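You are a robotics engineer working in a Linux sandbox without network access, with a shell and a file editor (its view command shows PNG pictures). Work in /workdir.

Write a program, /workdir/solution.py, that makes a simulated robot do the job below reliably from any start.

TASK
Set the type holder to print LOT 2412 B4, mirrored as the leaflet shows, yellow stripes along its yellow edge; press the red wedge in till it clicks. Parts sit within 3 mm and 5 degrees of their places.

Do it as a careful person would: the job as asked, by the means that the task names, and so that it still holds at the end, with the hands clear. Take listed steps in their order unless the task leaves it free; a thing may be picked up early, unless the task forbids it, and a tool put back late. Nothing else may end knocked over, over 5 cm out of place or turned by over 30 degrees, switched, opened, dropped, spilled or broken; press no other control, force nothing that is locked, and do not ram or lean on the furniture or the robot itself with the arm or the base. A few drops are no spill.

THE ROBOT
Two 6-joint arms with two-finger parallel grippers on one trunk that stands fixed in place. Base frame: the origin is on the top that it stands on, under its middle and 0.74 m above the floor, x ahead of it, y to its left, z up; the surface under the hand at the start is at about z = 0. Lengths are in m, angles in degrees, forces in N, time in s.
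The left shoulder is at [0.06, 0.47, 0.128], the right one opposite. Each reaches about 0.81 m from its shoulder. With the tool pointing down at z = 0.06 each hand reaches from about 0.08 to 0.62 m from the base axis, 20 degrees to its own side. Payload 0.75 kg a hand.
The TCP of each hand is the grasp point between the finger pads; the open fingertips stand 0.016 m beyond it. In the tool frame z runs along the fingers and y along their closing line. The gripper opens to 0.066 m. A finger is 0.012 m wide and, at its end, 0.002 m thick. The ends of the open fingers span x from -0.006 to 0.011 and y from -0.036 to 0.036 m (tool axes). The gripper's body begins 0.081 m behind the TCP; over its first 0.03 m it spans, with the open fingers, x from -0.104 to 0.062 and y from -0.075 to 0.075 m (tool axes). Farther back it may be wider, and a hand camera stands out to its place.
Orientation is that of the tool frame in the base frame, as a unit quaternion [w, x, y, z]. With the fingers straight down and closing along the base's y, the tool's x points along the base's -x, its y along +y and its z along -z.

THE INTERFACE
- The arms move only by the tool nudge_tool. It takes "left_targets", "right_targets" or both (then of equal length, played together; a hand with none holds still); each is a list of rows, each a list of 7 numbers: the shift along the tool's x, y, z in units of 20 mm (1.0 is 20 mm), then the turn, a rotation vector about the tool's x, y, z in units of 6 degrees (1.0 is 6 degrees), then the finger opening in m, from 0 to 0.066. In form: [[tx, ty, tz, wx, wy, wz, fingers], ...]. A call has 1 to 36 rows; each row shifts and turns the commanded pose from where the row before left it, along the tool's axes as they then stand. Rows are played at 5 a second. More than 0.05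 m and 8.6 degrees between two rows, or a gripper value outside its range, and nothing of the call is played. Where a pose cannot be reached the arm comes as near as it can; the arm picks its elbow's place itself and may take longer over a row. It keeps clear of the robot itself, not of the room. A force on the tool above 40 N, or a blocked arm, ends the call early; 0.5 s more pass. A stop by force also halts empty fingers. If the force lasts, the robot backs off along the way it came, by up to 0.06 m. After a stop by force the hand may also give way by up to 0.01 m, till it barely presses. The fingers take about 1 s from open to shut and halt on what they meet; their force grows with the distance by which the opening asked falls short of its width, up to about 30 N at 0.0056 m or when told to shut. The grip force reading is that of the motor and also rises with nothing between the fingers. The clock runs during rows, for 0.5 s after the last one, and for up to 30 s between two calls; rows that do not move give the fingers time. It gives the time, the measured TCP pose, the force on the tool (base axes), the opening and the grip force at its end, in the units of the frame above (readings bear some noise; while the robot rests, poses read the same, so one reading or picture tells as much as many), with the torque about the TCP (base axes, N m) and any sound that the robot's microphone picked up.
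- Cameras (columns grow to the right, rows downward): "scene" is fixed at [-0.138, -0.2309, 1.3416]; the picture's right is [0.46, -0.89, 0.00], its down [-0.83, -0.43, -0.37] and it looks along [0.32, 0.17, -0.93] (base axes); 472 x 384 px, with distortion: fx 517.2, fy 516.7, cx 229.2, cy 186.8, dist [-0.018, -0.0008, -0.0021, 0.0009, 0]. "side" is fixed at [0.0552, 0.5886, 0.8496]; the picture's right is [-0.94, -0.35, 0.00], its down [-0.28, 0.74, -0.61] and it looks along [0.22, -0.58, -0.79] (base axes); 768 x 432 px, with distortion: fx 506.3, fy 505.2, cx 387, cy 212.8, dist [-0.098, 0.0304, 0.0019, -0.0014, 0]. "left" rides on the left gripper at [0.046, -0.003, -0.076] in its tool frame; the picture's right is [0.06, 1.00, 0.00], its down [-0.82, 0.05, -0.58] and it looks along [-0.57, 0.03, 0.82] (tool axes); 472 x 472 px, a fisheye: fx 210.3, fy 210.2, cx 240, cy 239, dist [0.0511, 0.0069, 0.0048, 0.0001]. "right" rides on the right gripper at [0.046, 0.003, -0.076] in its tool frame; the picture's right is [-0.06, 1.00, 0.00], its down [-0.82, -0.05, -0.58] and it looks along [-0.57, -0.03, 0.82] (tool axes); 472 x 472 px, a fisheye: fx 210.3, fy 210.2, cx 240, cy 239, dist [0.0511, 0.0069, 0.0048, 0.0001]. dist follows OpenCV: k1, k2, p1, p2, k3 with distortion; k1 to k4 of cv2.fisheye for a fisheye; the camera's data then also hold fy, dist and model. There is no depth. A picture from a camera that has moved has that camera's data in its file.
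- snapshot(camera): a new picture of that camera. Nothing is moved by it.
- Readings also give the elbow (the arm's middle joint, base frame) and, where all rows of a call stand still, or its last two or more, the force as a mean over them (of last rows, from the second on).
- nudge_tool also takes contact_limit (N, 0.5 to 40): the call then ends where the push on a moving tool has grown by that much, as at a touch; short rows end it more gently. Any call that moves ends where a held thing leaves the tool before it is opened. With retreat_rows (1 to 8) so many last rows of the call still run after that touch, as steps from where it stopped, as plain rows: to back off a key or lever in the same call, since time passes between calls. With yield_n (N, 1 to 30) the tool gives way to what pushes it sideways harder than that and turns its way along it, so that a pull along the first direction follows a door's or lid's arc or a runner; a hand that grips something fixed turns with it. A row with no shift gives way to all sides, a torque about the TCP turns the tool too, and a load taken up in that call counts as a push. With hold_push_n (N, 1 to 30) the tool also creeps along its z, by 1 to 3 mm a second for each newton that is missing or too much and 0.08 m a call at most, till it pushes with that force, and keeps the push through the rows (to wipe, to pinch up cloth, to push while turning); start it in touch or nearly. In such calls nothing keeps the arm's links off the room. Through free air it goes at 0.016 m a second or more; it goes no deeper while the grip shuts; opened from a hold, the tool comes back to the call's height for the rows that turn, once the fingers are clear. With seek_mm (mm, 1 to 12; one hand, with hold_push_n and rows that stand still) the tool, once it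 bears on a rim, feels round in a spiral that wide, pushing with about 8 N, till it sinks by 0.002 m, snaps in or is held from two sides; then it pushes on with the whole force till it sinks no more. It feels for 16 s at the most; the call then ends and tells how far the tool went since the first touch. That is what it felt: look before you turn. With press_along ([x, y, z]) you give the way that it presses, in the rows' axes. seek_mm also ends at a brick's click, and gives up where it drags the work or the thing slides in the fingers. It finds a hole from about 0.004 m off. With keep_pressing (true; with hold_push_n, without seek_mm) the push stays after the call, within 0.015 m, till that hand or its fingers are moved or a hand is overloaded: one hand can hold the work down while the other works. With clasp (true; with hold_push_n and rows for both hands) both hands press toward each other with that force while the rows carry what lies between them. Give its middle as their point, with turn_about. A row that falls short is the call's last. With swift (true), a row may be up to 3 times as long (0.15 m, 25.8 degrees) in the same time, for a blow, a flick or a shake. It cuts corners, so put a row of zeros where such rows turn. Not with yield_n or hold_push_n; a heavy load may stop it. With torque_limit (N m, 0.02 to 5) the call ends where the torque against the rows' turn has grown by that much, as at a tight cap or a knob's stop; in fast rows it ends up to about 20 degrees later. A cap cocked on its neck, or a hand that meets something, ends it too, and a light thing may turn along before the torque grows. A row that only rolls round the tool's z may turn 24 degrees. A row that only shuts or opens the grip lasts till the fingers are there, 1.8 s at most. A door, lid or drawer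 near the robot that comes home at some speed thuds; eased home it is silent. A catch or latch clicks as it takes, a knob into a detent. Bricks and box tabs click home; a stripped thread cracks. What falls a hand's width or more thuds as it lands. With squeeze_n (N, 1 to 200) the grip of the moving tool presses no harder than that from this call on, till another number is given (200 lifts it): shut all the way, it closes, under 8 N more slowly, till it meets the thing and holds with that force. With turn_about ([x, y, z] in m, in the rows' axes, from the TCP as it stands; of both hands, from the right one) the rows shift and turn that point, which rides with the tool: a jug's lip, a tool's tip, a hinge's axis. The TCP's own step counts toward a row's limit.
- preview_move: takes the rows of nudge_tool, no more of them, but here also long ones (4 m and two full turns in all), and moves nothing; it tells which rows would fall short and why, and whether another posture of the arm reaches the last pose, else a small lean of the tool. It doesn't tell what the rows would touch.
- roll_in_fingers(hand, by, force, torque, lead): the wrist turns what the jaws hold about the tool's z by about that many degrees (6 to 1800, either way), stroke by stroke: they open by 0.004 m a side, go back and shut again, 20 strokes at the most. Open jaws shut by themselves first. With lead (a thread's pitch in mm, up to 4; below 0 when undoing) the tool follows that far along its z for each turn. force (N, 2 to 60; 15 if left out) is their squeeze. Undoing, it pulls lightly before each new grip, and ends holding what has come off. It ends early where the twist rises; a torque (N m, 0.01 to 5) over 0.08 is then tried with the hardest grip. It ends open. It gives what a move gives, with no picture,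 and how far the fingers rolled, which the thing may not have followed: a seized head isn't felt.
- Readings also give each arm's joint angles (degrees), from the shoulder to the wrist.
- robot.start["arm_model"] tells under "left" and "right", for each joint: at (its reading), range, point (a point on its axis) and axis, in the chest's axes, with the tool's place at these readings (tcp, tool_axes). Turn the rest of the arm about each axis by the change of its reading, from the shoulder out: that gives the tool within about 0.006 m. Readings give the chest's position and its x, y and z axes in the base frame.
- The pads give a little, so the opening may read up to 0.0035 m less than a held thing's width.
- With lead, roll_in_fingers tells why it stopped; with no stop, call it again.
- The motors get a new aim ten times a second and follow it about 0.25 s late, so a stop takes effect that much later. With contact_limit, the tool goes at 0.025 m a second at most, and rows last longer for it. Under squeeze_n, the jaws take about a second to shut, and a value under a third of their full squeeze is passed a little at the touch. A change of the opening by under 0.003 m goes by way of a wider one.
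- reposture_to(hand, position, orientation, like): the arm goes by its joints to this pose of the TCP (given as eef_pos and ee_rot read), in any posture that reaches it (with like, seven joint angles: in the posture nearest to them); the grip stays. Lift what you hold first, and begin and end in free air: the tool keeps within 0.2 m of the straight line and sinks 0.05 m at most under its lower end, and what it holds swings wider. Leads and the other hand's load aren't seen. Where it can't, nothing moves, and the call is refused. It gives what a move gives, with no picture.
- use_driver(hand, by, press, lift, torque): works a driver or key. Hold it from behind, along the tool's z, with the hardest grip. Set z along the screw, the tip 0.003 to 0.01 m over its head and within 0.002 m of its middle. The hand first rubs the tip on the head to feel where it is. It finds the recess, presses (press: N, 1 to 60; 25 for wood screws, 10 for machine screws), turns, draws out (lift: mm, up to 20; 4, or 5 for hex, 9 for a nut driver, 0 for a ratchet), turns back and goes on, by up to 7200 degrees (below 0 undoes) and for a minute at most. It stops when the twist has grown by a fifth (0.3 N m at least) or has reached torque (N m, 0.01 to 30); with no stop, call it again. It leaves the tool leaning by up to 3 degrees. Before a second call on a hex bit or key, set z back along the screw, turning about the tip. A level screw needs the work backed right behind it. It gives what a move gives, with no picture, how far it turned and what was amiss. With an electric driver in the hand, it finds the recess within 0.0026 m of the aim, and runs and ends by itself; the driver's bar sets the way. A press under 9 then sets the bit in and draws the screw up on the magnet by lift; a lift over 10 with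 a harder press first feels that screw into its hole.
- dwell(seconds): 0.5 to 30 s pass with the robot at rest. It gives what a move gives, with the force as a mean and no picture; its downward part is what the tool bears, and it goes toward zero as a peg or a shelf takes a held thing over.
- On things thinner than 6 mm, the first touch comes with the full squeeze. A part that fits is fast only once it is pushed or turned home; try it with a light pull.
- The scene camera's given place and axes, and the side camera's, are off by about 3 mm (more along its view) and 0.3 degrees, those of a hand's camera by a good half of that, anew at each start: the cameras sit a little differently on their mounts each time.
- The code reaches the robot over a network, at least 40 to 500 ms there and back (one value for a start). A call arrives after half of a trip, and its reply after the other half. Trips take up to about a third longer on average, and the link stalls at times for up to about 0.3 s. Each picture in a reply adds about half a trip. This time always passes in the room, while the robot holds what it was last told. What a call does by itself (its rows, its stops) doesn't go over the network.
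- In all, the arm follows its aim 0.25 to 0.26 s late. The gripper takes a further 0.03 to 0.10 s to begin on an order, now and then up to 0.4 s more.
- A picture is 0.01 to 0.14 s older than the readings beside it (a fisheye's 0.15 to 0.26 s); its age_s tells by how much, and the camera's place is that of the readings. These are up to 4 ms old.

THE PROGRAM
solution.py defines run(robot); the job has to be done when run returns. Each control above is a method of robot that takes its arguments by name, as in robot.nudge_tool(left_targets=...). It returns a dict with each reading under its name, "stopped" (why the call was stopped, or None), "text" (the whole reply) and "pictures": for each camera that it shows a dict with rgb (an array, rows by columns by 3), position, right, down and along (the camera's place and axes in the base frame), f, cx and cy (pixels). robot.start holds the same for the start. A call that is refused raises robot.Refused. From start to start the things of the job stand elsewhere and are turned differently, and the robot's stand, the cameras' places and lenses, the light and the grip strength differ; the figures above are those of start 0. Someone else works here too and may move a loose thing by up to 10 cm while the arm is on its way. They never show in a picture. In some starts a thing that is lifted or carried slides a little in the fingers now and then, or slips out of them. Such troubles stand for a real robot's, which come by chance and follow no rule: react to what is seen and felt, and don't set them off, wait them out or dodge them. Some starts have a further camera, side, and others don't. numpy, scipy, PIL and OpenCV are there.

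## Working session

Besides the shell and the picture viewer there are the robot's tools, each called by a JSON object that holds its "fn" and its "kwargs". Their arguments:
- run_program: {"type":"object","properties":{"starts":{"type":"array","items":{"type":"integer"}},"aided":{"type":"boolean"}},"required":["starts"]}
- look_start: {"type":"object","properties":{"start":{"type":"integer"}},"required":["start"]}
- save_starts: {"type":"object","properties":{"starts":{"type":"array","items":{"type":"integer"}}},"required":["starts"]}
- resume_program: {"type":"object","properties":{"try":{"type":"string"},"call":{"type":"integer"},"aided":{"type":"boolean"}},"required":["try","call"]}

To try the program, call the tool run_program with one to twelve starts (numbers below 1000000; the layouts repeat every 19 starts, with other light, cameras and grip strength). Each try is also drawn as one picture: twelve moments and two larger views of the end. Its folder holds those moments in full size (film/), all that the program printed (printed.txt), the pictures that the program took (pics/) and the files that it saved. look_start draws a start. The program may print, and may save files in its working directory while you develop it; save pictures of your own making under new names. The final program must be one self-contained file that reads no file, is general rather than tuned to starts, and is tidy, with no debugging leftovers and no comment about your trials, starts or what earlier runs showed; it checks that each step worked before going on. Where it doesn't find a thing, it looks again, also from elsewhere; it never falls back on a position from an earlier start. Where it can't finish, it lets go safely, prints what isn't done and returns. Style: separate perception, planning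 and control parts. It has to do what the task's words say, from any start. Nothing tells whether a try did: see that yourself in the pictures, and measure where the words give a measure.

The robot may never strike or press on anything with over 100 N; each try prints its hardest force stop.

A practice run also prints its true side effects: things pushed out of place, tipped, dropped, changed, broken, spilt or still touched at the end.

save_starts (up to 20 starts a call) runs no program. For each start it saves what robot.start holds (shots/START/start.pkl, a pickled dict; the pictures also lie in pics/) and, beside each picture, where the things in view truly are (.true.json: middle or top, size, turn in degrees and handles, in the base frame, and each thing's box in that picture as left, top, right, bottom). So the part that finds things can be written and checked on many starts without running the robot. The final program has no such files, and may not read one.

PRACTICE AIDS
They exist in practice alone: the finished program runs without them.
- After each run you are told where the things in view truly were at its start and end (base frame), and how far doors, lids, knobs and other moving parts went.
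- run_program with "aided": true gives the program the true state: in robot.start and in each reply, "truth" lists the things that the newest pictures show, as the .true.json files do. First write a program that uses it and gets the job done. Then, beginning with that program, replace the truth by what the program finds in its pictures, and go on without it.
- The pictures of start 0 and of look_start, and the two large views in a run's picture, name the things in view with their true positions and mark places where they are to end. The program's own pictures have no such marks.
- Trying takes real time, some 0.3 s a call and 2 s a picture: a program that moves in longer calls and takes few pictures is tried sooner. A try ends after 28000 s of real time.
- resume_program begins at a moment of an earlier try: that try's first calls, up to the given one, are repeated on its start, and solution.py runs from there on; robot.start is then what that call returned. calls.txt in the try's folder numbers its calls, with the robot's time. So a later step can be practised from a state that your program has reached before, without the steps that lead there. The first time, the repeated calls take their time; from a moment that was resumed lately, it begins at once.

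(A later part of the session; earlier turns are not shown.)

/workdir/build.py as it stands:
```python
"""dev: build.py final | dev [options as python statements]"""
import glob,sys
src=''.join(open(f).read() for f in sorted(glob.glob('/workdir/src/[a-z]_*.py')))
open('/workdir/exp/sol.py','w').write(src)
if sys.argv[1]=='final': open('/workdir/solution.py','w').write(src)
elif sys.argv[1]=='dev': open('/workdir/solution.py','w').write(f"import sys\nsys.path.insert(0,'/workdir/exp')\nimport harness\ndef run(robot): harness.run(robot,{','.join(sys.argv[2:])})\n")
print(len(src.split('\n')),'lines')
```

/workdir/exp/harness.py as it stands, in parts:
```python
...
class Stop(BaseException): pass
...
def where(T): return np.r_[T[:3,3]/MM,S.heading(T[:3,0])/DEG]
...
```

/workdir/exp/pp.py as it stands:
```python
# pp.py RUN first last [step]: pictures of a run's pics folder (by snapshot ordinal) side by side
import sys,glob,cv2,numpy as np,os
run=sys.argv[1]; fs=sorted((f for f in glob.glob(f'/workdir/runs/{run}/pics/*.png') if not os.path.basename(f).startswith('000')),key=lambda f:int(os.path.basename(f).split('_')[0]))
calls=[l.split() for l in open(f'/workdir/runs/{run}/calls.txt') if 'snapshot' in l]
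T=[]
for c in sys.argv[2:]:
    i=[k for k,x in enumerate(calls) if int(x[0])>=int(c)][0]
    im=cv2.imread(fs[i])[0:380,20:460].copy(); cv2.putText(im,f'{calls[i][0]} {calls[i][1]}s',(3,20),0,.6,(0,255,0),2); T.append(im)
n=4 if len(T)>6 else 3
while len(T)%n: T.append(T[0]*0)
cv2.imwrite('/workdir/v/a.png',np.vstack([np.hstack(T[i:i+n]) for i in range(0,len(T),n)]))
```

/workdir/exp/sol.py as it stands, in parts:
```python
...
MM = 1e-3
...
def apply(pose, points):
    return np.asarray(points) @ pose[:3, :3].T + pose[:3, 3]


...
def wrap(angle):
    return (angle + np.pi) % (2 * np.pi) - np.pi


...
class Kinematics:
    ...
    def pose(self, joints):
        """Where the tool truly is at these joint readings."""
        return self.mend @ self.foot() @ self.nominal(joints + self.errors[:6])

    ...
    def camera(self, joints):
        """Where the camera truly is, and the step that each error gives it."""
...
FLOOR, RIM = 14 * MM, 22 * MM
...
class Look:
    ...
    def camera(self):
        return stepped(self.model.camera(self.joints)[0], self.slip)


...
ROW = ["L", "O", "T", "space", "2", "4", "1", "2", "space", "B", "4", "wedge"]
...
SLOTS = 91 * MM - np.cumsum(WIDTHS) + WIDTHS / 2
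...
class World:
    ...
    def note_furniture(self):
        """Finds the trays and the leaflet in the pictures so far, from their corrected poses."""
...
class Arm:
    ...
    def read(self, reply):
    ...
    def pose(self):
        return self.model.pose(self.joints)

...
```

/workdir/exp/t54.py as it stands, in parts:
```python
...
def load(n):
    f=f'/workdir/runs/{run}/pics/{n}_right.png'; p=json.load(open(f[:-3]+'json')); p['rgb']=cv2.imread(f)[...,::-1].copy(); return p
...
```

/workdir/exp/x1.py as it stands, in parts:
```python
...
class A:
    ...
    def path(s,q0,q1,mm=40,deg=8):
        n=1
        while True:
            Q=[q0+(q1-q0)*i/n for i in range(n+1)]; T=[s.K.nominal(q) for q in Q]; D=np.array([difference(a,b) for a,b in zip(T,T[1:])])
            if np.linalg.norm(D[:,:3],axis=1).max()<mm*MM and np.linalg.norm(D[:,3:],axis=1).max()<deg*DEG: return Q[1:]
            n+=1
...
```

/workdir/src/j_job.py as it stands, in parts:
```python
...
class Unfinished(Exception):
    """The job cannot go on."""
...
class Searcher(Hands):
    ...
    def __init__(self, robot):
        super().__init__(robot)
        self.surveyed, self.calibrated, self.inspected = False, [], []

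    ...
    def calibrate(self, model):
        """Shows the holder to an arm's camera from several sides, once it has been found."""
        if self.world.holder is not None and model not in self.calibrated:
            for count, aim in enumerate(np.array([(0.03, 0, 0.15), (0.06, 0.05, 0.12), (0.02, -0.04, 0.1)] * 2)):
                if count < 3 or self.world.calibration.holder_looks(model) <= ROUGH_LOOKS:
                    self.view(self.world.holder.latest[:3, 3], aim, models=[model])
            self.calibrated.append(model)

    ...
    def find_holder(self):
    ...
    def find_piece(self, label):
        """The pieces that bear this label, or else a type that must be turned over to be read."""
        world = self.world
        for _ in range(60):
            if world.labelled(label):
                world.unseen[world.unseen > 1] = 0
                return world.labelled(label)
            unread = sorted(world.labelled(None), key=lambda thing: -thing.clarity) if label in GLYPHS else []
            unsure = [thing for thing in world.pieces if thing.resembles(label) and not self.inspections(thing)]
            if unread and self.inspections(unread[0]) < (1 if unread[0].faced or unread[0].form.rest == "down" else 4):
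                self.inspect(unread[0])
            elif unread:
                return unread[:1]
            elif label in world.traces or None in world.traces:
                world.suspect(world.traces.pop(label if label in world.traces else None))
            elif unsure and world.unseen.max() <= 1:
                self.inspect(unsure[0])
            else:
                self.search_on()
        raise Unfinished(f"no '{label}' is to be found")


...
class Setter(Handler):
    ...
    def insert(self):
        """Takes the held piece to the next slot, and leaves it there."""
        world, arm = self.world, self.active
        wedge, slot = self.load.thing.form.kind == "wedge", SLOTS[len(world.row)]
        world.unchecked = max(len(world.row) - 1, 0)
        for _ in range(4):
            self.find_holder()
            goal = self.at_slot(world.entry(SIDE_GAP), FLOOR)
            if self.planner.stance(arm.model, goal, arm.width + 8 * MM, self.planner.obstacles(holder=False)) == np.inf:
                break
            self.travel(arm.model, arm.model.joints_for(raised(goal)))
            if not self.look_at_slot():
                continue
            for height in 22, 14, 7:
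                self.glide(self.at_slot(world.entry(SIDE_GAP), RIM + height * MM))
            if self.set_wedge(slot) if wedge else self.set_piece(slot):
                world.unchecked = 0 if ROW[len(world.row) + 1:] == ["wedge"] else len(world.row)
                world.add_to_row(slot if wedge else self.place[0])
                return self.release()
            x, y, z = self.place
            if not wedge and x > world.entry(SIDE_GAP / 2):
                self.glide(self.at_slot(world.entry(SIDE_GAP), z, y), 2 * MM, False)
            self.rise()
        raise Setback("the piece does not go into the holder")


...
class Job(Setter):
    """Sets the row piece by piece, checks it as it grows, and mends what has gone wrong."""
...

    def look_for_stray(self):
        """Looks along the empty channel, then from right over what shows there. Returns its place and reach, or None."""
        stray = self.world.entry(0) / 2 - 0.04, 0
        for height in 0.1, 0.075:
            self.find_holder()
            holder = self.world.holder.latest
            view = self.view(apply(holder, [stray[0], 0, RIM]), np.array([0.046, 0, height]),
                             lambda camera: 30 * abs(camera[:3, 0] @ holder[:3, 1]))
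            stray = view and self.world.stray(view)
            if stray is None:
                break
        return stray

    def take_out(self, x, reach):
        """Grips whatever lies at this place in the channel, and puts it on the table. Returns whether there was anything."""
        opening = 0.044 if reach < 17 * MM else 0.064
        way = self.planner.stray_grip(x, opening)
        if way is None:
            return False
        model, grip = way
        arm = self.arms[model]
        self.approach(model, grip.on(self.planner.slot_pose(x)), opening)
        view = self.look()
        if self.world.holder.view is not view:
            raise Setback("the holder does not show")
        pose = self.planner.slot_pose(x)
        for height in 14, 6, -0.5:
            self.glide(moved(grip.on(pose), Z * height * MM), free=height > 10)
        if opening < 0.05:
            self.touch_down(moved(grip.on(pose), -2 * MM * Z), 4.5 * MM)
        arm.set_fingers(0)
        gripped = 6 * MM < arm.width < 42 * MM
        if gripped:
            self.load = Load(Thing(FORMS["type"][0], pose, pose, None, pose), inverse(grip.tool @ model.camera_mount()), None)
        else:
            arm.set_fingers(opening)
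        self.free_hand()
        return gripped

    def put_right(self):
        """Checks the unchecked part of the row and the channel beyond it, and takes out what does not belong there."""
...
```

View /workdir/v/a.png

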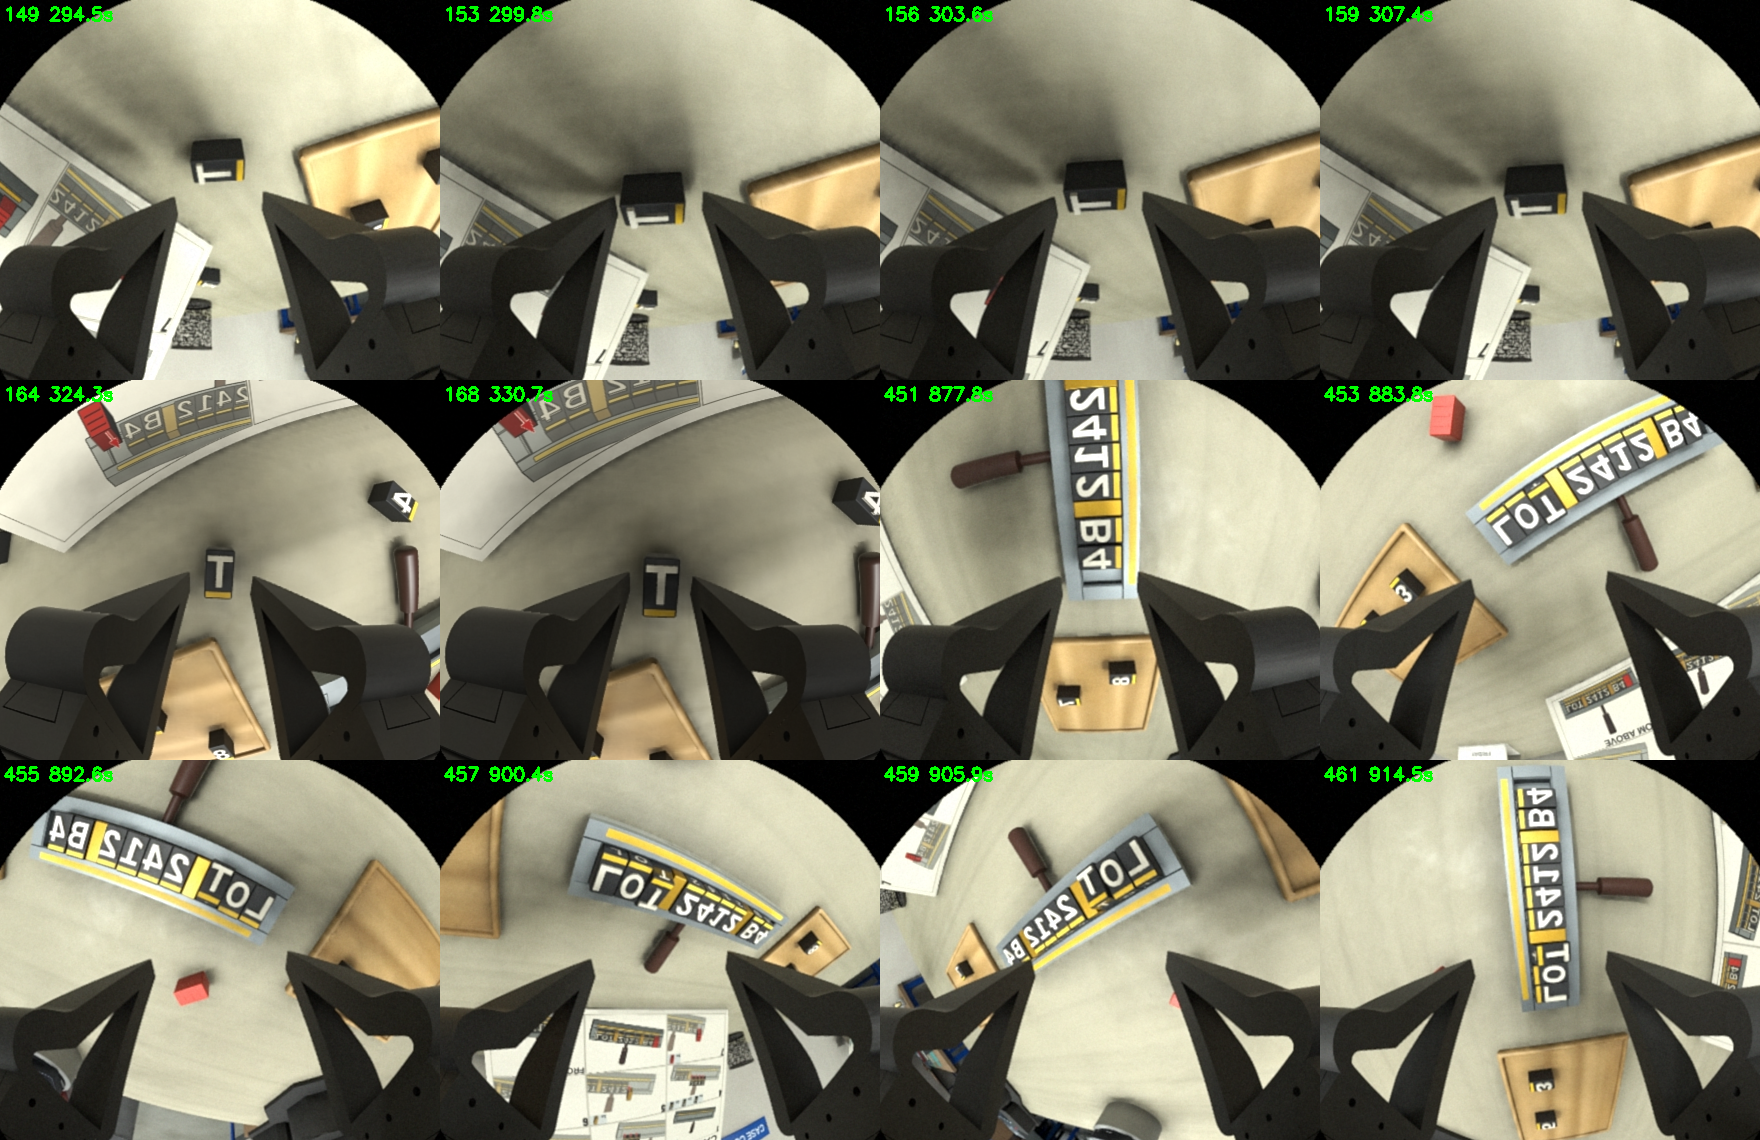

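```bash
cd /workdir && python3 exp/pp.py 037_start1053 192 196 198 202 207 213 638 641 655 656 659 661; sed -n 186,216p runs/037_start1053/calls.txt | tr '\n' ';'; echo; sed -n 634,668p runs/037_start1053/calls.txt | tr '\n' ';'
```

```text
186 373.8 s nudge_tool;187 375.8 s nudge_tool;188 376.2 s snapshot;189 378.7 s nudge_tool;190 380.5 s nudge_tool;191 382.1 s nudge_tool;192 382.4 s snapshot;193 384.8 s nudge_tool;194 387.1 s nudge_tool;195 389.4 s nudge_tool;196 389.9 s snapshot;197 394.4 s nudge_tool;198 394.8 s snapshot;199 398.0 s nudge_tool;200 399.6 s nudge_tool;201 401.3 s nudge_tool;202 401.7 s snapshot;203 404.6 s nudge_tool;204 406.4 s nudge_tool;205 407.9 s nudge_tool;206 410.3 s nudge_tool;207 410.7 s snapshot;208 413.1 s nudge_tool;209 414.5 s nudge_tool;210 415.9 s nudge_tool;211 417.2 s nudge_tool;212 419.4 s nudge_tool;213 419.8 s snapshot;214 424.7 s nudge_tool;215 429.9 s nudge_tool;216 430.3 s snapshot;
634 1296.6 s snapshot;635 1305.0 s nudge_tool;636 1305.3 s snapshot;637 1312.6 s nudge_tool;638 1313.0 s snapshot;639 1316.1 s nudge_tool;640 1318.0 s nudge_tool;641 1318.3 s snapshot;642 1321.2 s nudge_tool;643 1322.8 s nudge_tool;644 1324.2 s nudge_tool;645 1325.8 s nudge_tool;646 1327.9 s nudge_tool;647 1331.5 s nudge_tool;648 1331.9 s snapshot;649 1335.7 s nudge_tool;650 1337.4 s nudge_tool;651 1339.0 s nudge_tool;652 1341.1 s nudge_tool;653 1342.3 s nudge_tool;654 1344.7 s nudge_tool;655 1345.1 s snapshot;656 1346.8 s snapshot;657 1353.7 s nudge_tool;658 1359.2 s nudge_tool;659 1359.5 s snapshot;660 1364.3 s nudge_tool;661 1364.6 s snapshot;662 1370.2 s nudge_tool;663 1373.3 s nudge_tool;664 1373.6 s snapshot;665 1377.2 s nudge_tool;666 1377.6 s snapshot;667 1381.9 s nudge_tool;668 1382.3 s snapshot;
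```

View /workdir/v/a.png

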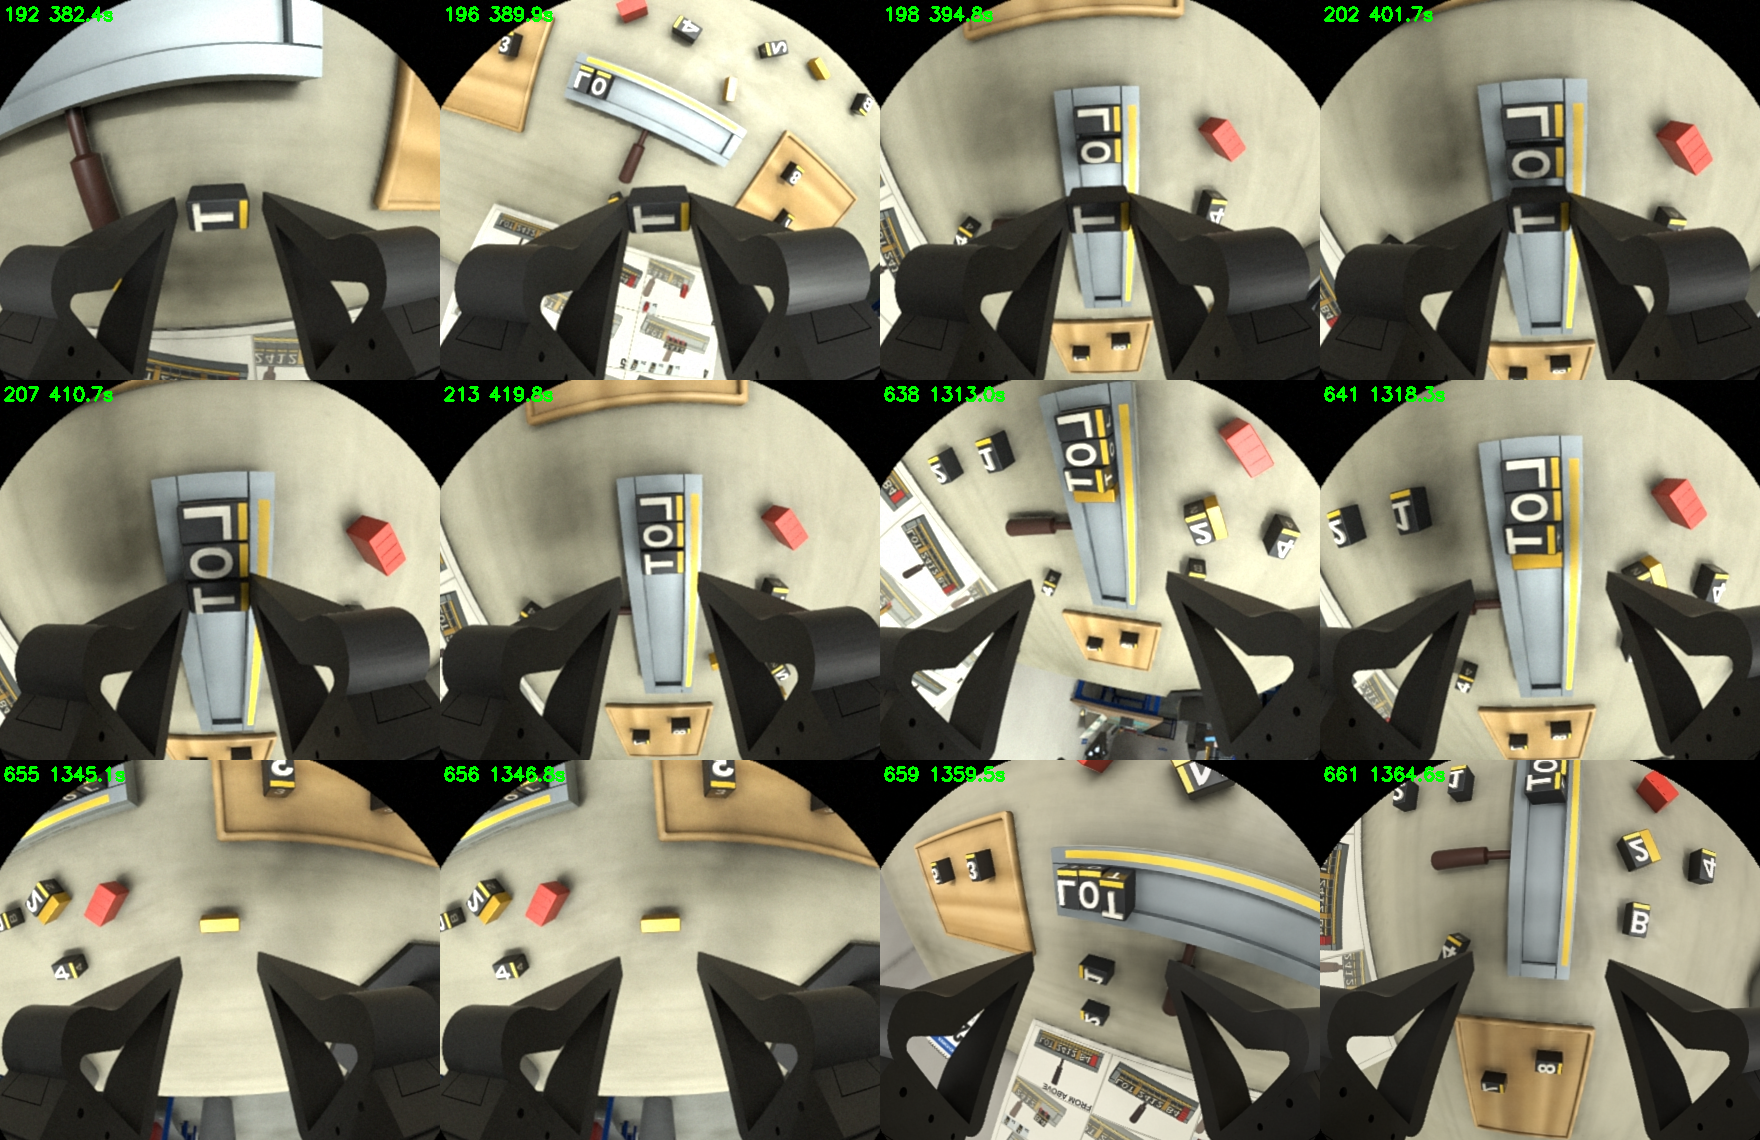

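```bash
cd /workdir && cat > exp/pq.py <<'E'
import sys,glob,cv2,numpy as np,os
run=sys.argv[1]; fs=sorted((f for f in glob.glob(f'/workdir/runs/{run}/pics/*.png') if not os.path.basename(f).startswith('000')),key=lambda f:int(os.path.basename(f).split('_')[0]))
calls=[l.split() for l in open(f'/workdir/runs/{run}/calls.txt') if 'snapshot' in l]
T=[]
for c in sys.argv[2:]:
    i=[k for k,x in enumerate(calls) if int(x[0])>=int(c)][0]
    im=cv2.resize(cv2.imread(fs[i])[20:280,160:320],None,fx=1.8,fy=1.8,interpolation=cv2.INTER_CUBIC); cv2.putText(im,f'{calls[i][0]}',(3,20),0,.6,(0,255,0),2); T.append(im)
n=6
while len(T)%n: T.append(T[0]*0)
cv2.imwrite('/workdir/v/a.png',np.vstack([np.hstack(T[i:i+n]) for i in range(0,len(T),n)]))
E
python3 exp/pq.py 037_start1053 207 213 228 232 237 241 246 251 265 270 273 277; sed -n 216,280p runs/037_start1053/calls.txt | sed 's/nudge_tool/n/;s/snapshot/SNAP/' | tr '\n' ';'
```

```text
216 430.3 s SNAP;217 436.8 s n;218 442.1 s n;219 444.1 s n;220 444.4 s SNAP;221 447.2 s n;222 448.6 s n;223 450.1 s n;224 450.5 s SNAP;225 452.5 s n;226 454.9 s n;227 458.9 s n;228 459.2 s SNAP;229 462.3 s n;230 464.0 s n;231 465.5 s n;232 465.8 s SNAP;233 468.7 s n;234 470.7 s n;235 472.2 s n;236 474.4 s n;237 474.7 s SNAP;238 477.5 s n;239 478.8 s n;240 480.9 s n;241 481.2 s SNAP;242 482.6 s preview_move;243 483.0 s preview_move;244 487.8 s n;245 490.1 s n;246 490.4 s SNAP;247 491.6 s preview_move;248 493.2 s n;249 495.0 s n;250 496.5 s n;251 496.8 s SNAP;252 497.8 s preview_move;253 499.2 s n;254 501.4 s n;255 506.1 s n;256 506.5 s SNAP;257 509.8 s n;258 511.5 s n;259 512.9 s n;260 513.3 s SNAP;261 516.4 s n;262 518.3 s n;263 519.8 s n;264 521.8 s n;265 522.2 s SNAP;266 525.2 s n;267 526.7 s n;268 528.3 s n;269 530.3 s n;270 530.7 s SNAP;271 535.3 s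 n;272 537.6 s n;273 537.9 s SNAP;274 540.6 s n;275 542.3 s n;276 543.9 s n;277 544.2 s SNAP;278 546.7 s n;279 549.1 s n;280 552.6 s n;
```

View /workdir/v/a.png

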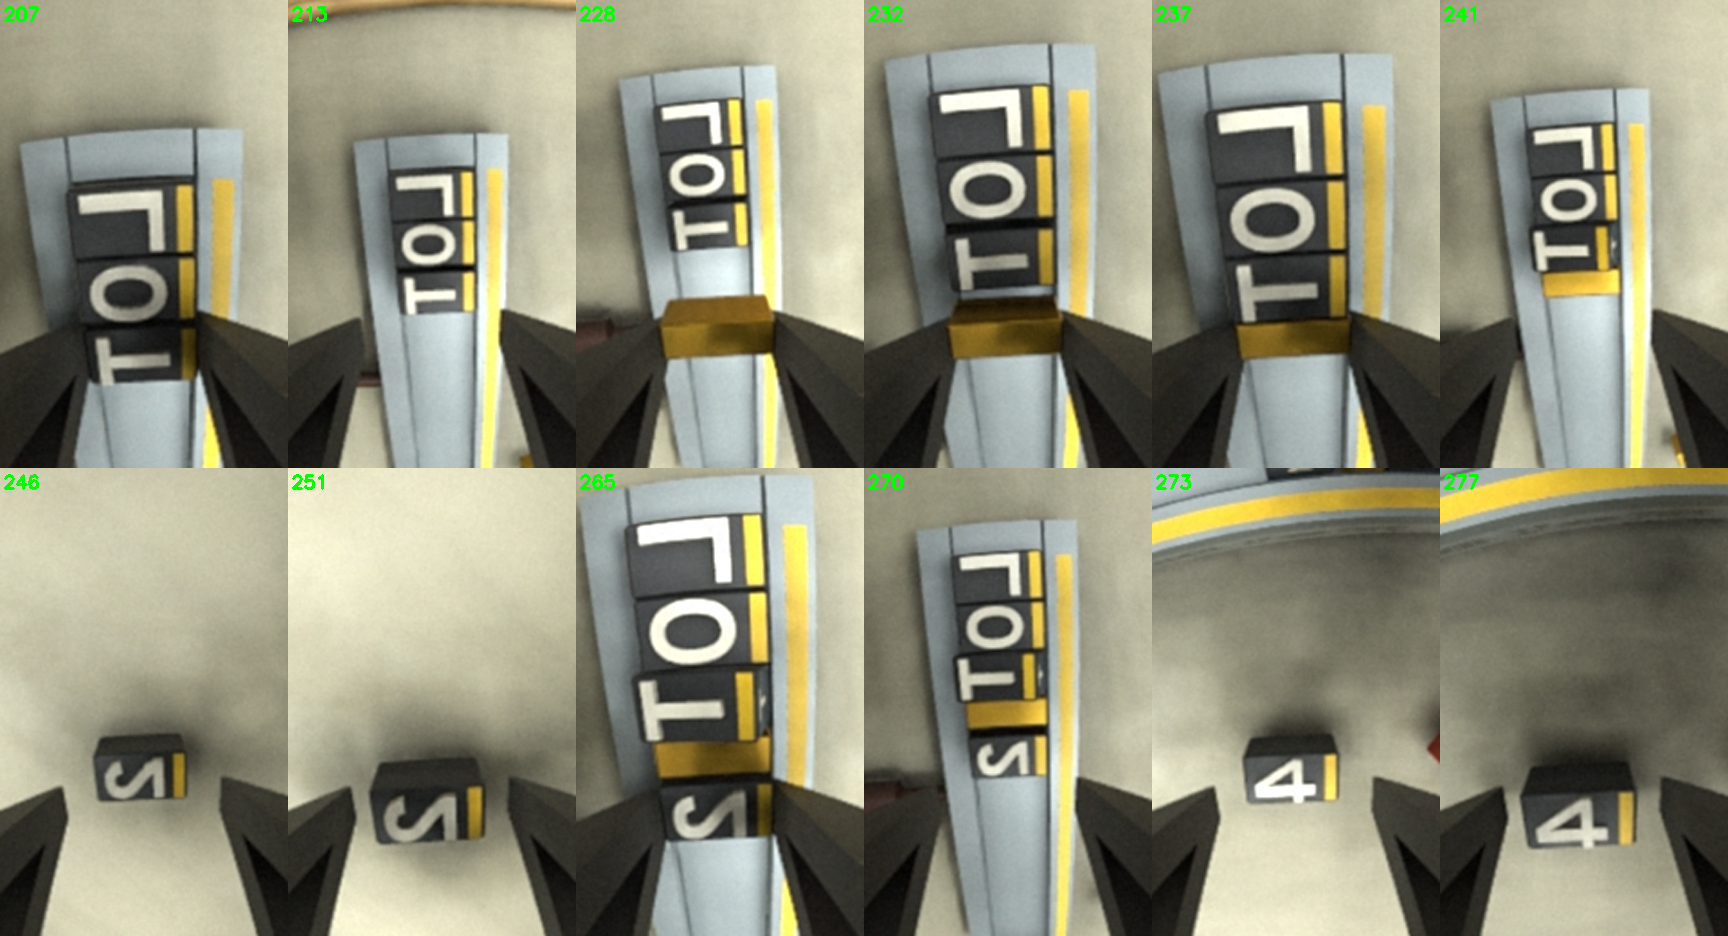

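```bash
cd /workdir && python3 - <<'E'
p='src/j_job.py'; s=open(p).read()
def sub(a,b):
    global s
    assert s.count(a)==1,a
    s=s.replace(a,b)
sub('''world.unchecked = 0 if ROW[len(world.row) + 1:] == ["wedge"] else len(world.row)
''','''world.unchecked = 0 if ROW[len(world.row) + 1:] == ["wedge"] else max(len(world.row) - 1, 0)
''')
a=s.index('    def look_for_stray(self):'); b=s.index('    def take_out(self')
s=s[:a]+'''    def view_channel(self, x, height):
        """Looks down on a place in the channel. Returns the place and reach of a stray thing that shows there, or None."""
        self.find_holder()
        holder = self.world.holder.latest
        view = self.view(apply(holder, [x, 0, RIM]), np.array([0.046, 0, height]),
                         lambda camera: 30 * abs(camera[:3, 0] @ holder[:3, 1]))
        return view and self.world.stray(view)

    def look_for_stray(self):
        """Looks along the empty channel and at the end of a short row, then from right over what shows there."""
        entry = self.world.entry(0)
        for x in [entry / 2 - 0.04] + [entry] * bool(entry > -0.03):
            stray = self.view_channel(x, 0.1)
            stray = stray and self.view_channel(stray[0], 0.075)
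            if stray:
                return stray
        return None

'''+s[b:]
sub('''        raise Unfinished(f"no '{label}' is to be found")
''','''        world.unchecked = 0
        self.sought.append(label)
        raise (Setback if self.sought.count(label) < 2 else Unfinished)(f"no '{label}' is to be found")
''')
sub('''self.surveyed, self.calibrated, self.inspected = False, [], []''','''self.surveyed, self.calibrated, self.inspected, self.sought = False, [], [], []''')
open(p,'w').write(s)
E
cat > exp/p1053.py <<'E'
class Shim:
    def __init__(s,r,start): s.r=r; s.start=start; s.Refused=r.Refused
    def __getattr__(s,n): return getattr(s.r,n)
_OLD=OLD
def MAKE(r):
    st=pickle.load(open('/workdir/shots/1053/start.pkl','rb'))
    job=_OLD(Shim(r,st)); job.robot=r; w=job.world
    for a in job.arms.values():
        a.robot=r; a.read(r.start); a.command=a.joints+a.bias; a.opening=.066; a.model.mend=S.IDENTITY
    job.active=min(job.arms.values(),key=lambda a:np.linalg.norm(a.pose[:3,3]-np.array([.3,-.13,.1])))
    w.pieces=[]; w.unseen[:]=1; w.row=list(S.SLOTS[:4]); w.unchecked=2
    say('fresh job',job.active.hand,job.active.pose[:3,3]/MM)
    right=job.active.model
    def survey():
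        if w.holder is None: job.view(np.array([.3,-.09,0]),np.array([.046,0,.17]),models=[right])
        for m in job.arms: job.calibrate(m)
        job.calibrate(right); w.note_furniture(); job.surveyed=True
    job.survey=survey
    return job
wrap(S.Job,'put_down',lambda j,t:say('PUT_DOWN',where(t.goal)))
wrap(S.Job,'view_channel',None,lambda j,r,x,h:say('view_channel',x/MM,h,r and np.array(r)/MM))
_adv=S.Job.advance
def adv(job):
    n=len(job.world.row); OPT['low']=min(OPT.get('low',9),n); OPT['adv']=OPT.get('adv',0)+1
    if OPT['adv']>1 and n>=3 and job.world.unchecked is not None:
        job.put_right(); raise Stop('mended')
    _adv(job)
S.Job.advance=adv
E
python3 build.py dev maxset=3 maxpics=48 "patch='/workdir/exp/p1053.py'"
```

```text
2484 lines
```

{"fn": "save_starts", "kwargs": {"starts": [1053]}}

```text
shots/1053: start.pkl, pics/000_scene.true.json, pics/000_right.true.json, pics/000_left.true.json, pics/000_side.true.json
```

{"fn": "resume_program", "kwargs": {"try": "037_start1053", "call": 240, "aided": false}}

```text
start 1053: the program ran to its end; ended at 552 s after 18 calls; force stops 0; side effects: none; picture: runs/039_start1053/film.png
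truly, at the start (base frame, m): type holder middle [0.335, -0.09, 0.011], turned -90.0 degrees; letter l type middle [0.459, -0.462, 0.011], turned -160.0 degrees; letter o type middle [0.164, 0.31, 0.011], turned 61.0 degrees; letter t type middle [0.428, 0.044, 0.011], turned -116.0 degrees; brass space middle [0.239, -0.027, 0.009], turned -69.0 degrees; figure two type middle [0.168, -0.007, 0.011], turned 45.0 degrees; figure four type middle [0.203, -0.1, 0.011], turned -5.0 degrees; figure one type middle [0.529, 0.192, 0.011], turned 38.0 degrees; figure two type middle [0.135, -0.28, 0.011], turned 54.0 degrees; brass space middle [0.147, 0.057, 0.009], turned -16.0 degrees; letter b type middle [0.134, 0.144, 0.011], turned 98.0 degrees; figure four type middle [0.432, -0.086, 0.011], turned -44.0 degrees; lock wedge middle [0.206, -0.161, 0.013], turned -134.0 degrees; figure eight type middle [0.281, 0.105, 0.016], turned -90.0 degrees; figure seven type middle [0.343, 0.145, 0.016], turned -90.0 degrees; type case middle [0.312, -0.345, 0.005], turned -90.0 degrees
truly, at the end (base frame, m): type holder middle [0.335, -0.09, 0.011], turned -90.0 degrees; letter l type middle [0.297, -0.173, 0.025], turned -90.0 degrees; letter o type middle [0.297, -0.157, 0.025], turned -90.0 degrees; letter t type middle [0.298, -0.141, 0.027], turned -90.0 degrees; brass space middle [0.239, -0.027, 0.009], turned -69.0 degrees; figure two type middle [0.168, -0.007, 0.011], turned 45.0 degrees; figure four type middle [0.203, -0.1, 0.011], turned -5.0 degrees; figure one type middle [0.529, 0.192, 0.011], turned 38.0 degrees; figure two type middle [0.135, -0.28, 0.011], turned 54.0 degrees; brass space middle [0.297, -0.127, 0.023], turned 90.0 degrees; letter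 b type middle [0.134, 0.144, 0.011], turned 98.0 degrees; figure four type middle [0.432, -0.086, 0.011], turned -44.0 degrees; lock wedge middle [0.206, -0.161, 0.013], turned -134.0 degrees; figure three type middle [0.281, -0.285, 0.016], turned -90.0 degrees; type case middle [0.312, -0.345, 0.005], turned -90.0 degrees; figure five type middle [0.281, -0.365, 0.016], turned -90.0 degrees
Traceback (most recent call last):
  File "/workdir/exp/harness.py", line 135, in run
    try: S.run(R)
         ~~~~~^^^
  File "/workdir/exp/sol.py", line 2479, in run
    job.work()
    ~~~~~~~~^^
  File "/workdir/exp/sol.py", line 2449, in work
    self.advance()
    ~~~~~~~~~~~~^^
  File "<string>", line 27, in adv
  File "/workdir/exp/harness.py", line 71, in new
    if before: before(self,*a,**k)
               ~~~~~~^^^^^^^^^^^^^
  File "/workdir/exp/harness.py", line 96, in advancing
    with open(f'ck{R.n}.pkl','wb') as f: P(f).dump(job)
                                         ~~~~~~~~~^^^^^
AttributeError: Can't get local object 'MAKE.<locals>.survey'
[18] end real 73s cpu 27s pics 8
```

```bash
cd /workdir && sed -i 's/job.surveyed=True$/job.surveyed=True; del job.survey/' exp/p1053.py && grep -n "del job.survey" exp/p1053.py; cut -c1-200 runs/039_start1053/trace.txt | grep -v glide
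```

```text
17:        job.calibrate(right); w.note_furniture(); job.surveyed=True; del job.survey
[0 0s] fresh job right [298.3 -117.6 91.6]
[3 494s] look#1 view l [304 -82 144] d=1.7/0.56 4,4,wedge H[293.1 -87.1 0.0 -88.7]
[5 500s] look#2 view l [218 -73 113] d=1.4/0.49 4,2,space H[294.7 -86.9 0.0 -89.2]
[7 508s] look#3 view l [292 -42 99] d=1.0/0.40 4,2,space H[295.0 -86.8 0.0 -89.2]
[9 519s] look#4 view l [266 -28 141] d=0.7/0.32 4,4,wedge,2,8 H[294.8 -87.3 0.0 -89.2]
[12 531s] look#5 view r [271 -126 142] d=1.6/0.51 4,wedge,2,space H[294.0 -86.6 0.0 -89.2]
[14 537s] look#6 view r [368 -55 115] d=1.2/0.43 4,2,space H[297.0 -84.0 0.0 -89.2]
[16 543s] look#7 view r [248 -129 90] d=1.1/0.41 4,2 H[297.0 -84.0 0.0 -89.0]
[18 551s] look#8 view r [286 -159 134] d=0.9/0.28 4,4,wedge,space H[298.0 -84.2 0.0 -88.9]
[18 551s] PRINT end real 73s cpu 27s pics 8
```

{"fn": "resume_program", "kwargs": {"try": "037_start1053", "call": 240, "aided": false}}

```text
start 1053: the program ran to its end; ended at 722 s after 90 calls; force stops 0; side effects: none; picture: runs/040_start1053/film.png
truly, at the start (base frame, m): type holder middle [0.335, -0.09, 0.011], turned -90.0 degrees; letter l type middle [0.459, -0.462, 0.011], turned -160.0 degrees; letter o type middle [0.164, 0.31, 0.011], turned 61.0 degrees; letter t type middle [0.428, 0.044, 0.011], turned -116.0 degrees; brass space middle [0.239, -0.027, 0.009], turned -69.0 degrees; figure two type middle [0.168, -0.007, 0.011], turned 45.0 degrees; figure four type middle [0.203, -0.1, 0.011], turned -5.0 degrees; figure one type middle [0.529, 0.192, 0.011], turned 38.0 degrees; figure two type middle [0.135, -0.28, 0.011], turned 54.0 degrees; brass space middle [0.147, 0.057, 0.009], turned -16.0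 degrees; letter b type middle [0.134, 0.144, 0.011], turned 98.0 degrees; figure four type middle [0.432, -0.086, 0.011], turned -44.0 degrees; lock wedge middle [0.206, -0.161, 0.013], turned -134.0 degrees; figure eight type middle [0.281, 0.105, 0.016], turned -90.0 degrees; figure seven type middle [0.343, 0.145, 0.016], turned -90.0 degrees; type case middle [0.312, -0.345, 0.005], turned -90.0 degrees
truly, at the end (base frame, m): type holder middle [0.334, -0.09, 0.011], turned -90.0 degrees; letter l type middle [0.297, -0.173, 0.025], turned -90.0 degrees; letter o type middle [0.297, -0.157, 0.025], turned -90.0 degrees; letter t type middle [0.297, -0.139, 0.025], turned -90.0 degrees; brass space middle [0.239, -0.027, 0.009], turned -69.0 degrees; figure two type middle [0.168, -0.007, 0.011], turned 45.0 degrees; figure four type middle [0.203, -0.1, 0.011], turned -5.0 degrees; figure one type middle [0.529, 0.192, 0.011], turned 38.0 degrees; figure two type middle [0.135, -0.28, 0.011], turned 54.0 degrees; brass space middle [0.377, -0.165, 0.009], turned 179.0 degrees; letter b type middle [0.134, 0.144, 0.011], turned 98.0 degrees; figure four type middle [0.432, -0.086, 0.011], turned -44.0 degrees; lock wedge middle [0.206, -0.161, 0.013], turned -134.0 degrees; figure three type middle [0.281, -0.285, 0.016], turned -90.0 degrees; type case middle [0.312, -0.345, 0.005], turned -90.0 degrees; figure five type middle [0.281, -0.365, 0.016], turned -90.0 degrees
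[26] Setting 'T' anew
[26] Setting 'space' anew
[90] STOP mended
[90] end real 243s cpu 47s pics 27
```

```bash
cd /workdir && python3 build.py final && awk 'length>130' solution.py | wc -l; python3 exp/undef.py | tail -3; cp solution.py exp/final_041.py; rm -rf src_bak10; cp -r src src_bak10; grep -v "glide\|permits" runs/040_start1053/trace.txt | cut -c1-170 | tail -n +10
```

```text
2484 lines
0
unused globals {'LIGHT', 'run'}
attrs not defined {'sliding_window_view': 580, 'product': 1059, 'as_rotvec': 38, 'as_matrix': 263, 'stride_tricks': 580, 'start': 1804, 'findall': 1817, 'Refused': 1849, 'from_matrix': 38, 'nudge_tool': 1834, 'preview_move': 1848, 'snapshot': 1929, 'from_quat': 1811, 'group': 1852}
defs never read set()
[18 551s] == advance 4 [0.0 0.0 0.0 0.0] real 77s cpu 26s
[19 551s] look#9 check_ r [286 -160 134] d=0.8/0.23 4,4,wedge,space H[298.0 -84.8 0.0 -88.8]
[19 551s]    row ++X+ [-0.5 -0.5 0.0 0.0]
[21 564s] look#10 view r [301 -170 95] d=0.5/0.27 4,wedge,3 H[298.3 -84.9 0.0 -88.8]
[21 564s]    row ++X+ [0.0 0.0 0.0 0.0]
[24 575s] look#11 view r [254 -178 82] d=0.7/0.22 wedge,2,space H[298.1 -85.0 0.0 -88.7]
[24 575s]    row ++X+ [-0.5 -0.5 0.0 0.0]
[26 581s] look#12 view r [298 -100 94] d=0.6/0.21 4,4,wedge,space,8 H[298.1 -84.9 0.0 -88.9]
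[26 581s]    row ++X+ [-0.5 -0.5 0.0 0.0]
[26 581s] PRINT Setting 'T' anew
[26 581s] PRINT Setting 'space' anew
[29 592s] look#13 view l [274 -68 126] d=0.7/0.26 4,4,space H[298.5 -84.9 0.0 -89.1]
[29 592s]    stray [35.0 16.0]
[29 592s] view_channel -14.750000000000002 0.1 [35.0 16.0]
[32 602s] look#14 view r [301 -168 92] d=0.5/0.21 4,wedge,3 H[298.5 -84.9 0.0 -89.0]
[32 602s]    stray [38.0 15.0]
[32 602s] view_channel 35.0 0.075 [38.0 15.0]
[32 602s] take_out [38.0 15.0]
[35 611s] look#15 take_o r [299 -119 66] d=0.5/0.19 wedge,8 H[298.6 -85.0 0.0 -89.0]
[41 621s]    fingers 0 -> 27.3
[42 624s] PUT_DOWN [380.0 -160.0 0.0 0.0]
[44 627s] look#16 put_do r [377 -159 85] d=0.6/0.21 4,wedge H[298.6 -85.0 0.0 -89.0] load seat[3.5 0.8 27.7] p0 inH[76.8 80.7 57.3 89.2]
[53 642s]    fingers 37 -> 37.1
[55 645s] look#17 put_do r [377 -160 85] d=0.6/0.19 4,4,wedge,T H[298.6 -85.0 0.0 -89.0]
[55 645s] took True
[56 645s] look#18 check_ r [377 -159 85] d=0.5/0.18 4,4,wedge,T H[298.9 -85.0 0.0 -89.2]
[56 645s]    row ++ [-0.5 -0.5]
[59 658s] look#19 view l [280 15 86] d=0.6/0.22 4,4,wedge,2,space,8,T,7 H[298.5 -84.9 -0.0 -89.1]
[59 658s] view_channel -14.750000000000002 0.1 None
[62 667s] look#20 view r [274 -218 90] d=0.6/0.18 4,4,wedge,3,T,5 H[298.5 -85.0 -0.0 -88.9]
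[62 667s] view_channel 50.49999999999999 0.1 None
[62 667s] pick T [392.3 -159.4 -0.7 1.2] right lean 0 swing 0 open 42 cost 0.0 -> slot
[65 679s] look#21 as_pla r [388 -160 49] d=0.5/0.17 4,wedge,T H[298.4 -85.0 -0.0 -88.9]
[69 685s] look#22 as_pla r [390 -159 28] d=0.5/0.16 4,wedge,T H[298.4 -85.0 -0.0 -88.9]
[72 689s] look#23 as_pla r [390 -160 27] d=0.5/0.16 4,wedge,T H[298.4 -85.0 -0.0 -89.0]
[73 692s]    fingers 0 -> 26.7
[73 692s] forget T [392.8 -159.4 -1.0 -0.3]
[76 697s] look#24 look_a r [300 -130 87] d=0.5/0.16 wedge,8,space H[298.4 -85.2 -0.0 -89.1] load seat[2.6 0.1 26.8] p1 inH[47.4 0.6 60.0 0.1]
[76 697s]    row ++ [-0.5 -0.5]
[80 705s] look#25 look_a r [298 -128 57] d=0.5/0.16 wedge,8,space H[298.3 -85.2 -0.0 -89.1] load seat[2.7 0.1 26.5] p1 inH[45.7 -0.9 30.2 -0.1]
[80 705s]    row ++ [-0.5 -0.5]
[86 715s] look#26 look_a r [299 -132 42] d=0.4/0.16 wedge,8,space H[298.2 -85.2 -0.0 -89.1] load seat[2.9 0.2 27.1] p1 inH[50.1 -0.3 15.4 -0.5]
[86 715s]    row ++ [-0.5 -0.5]
[88 720s]    fingers 37 -> 36.8
[90 722s] look#27 check_ r [298 -132 85] d=0.4/0.16 wedge,8,space H[298.4 -85.3 -0.0 -89.1]
[90 722s]    row +++ [-0.5 -0.5 -1.4]
[90 722s] PRINT STOP mended
[90 722s] PRINT end real 243s cpu 47s pics 27
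```

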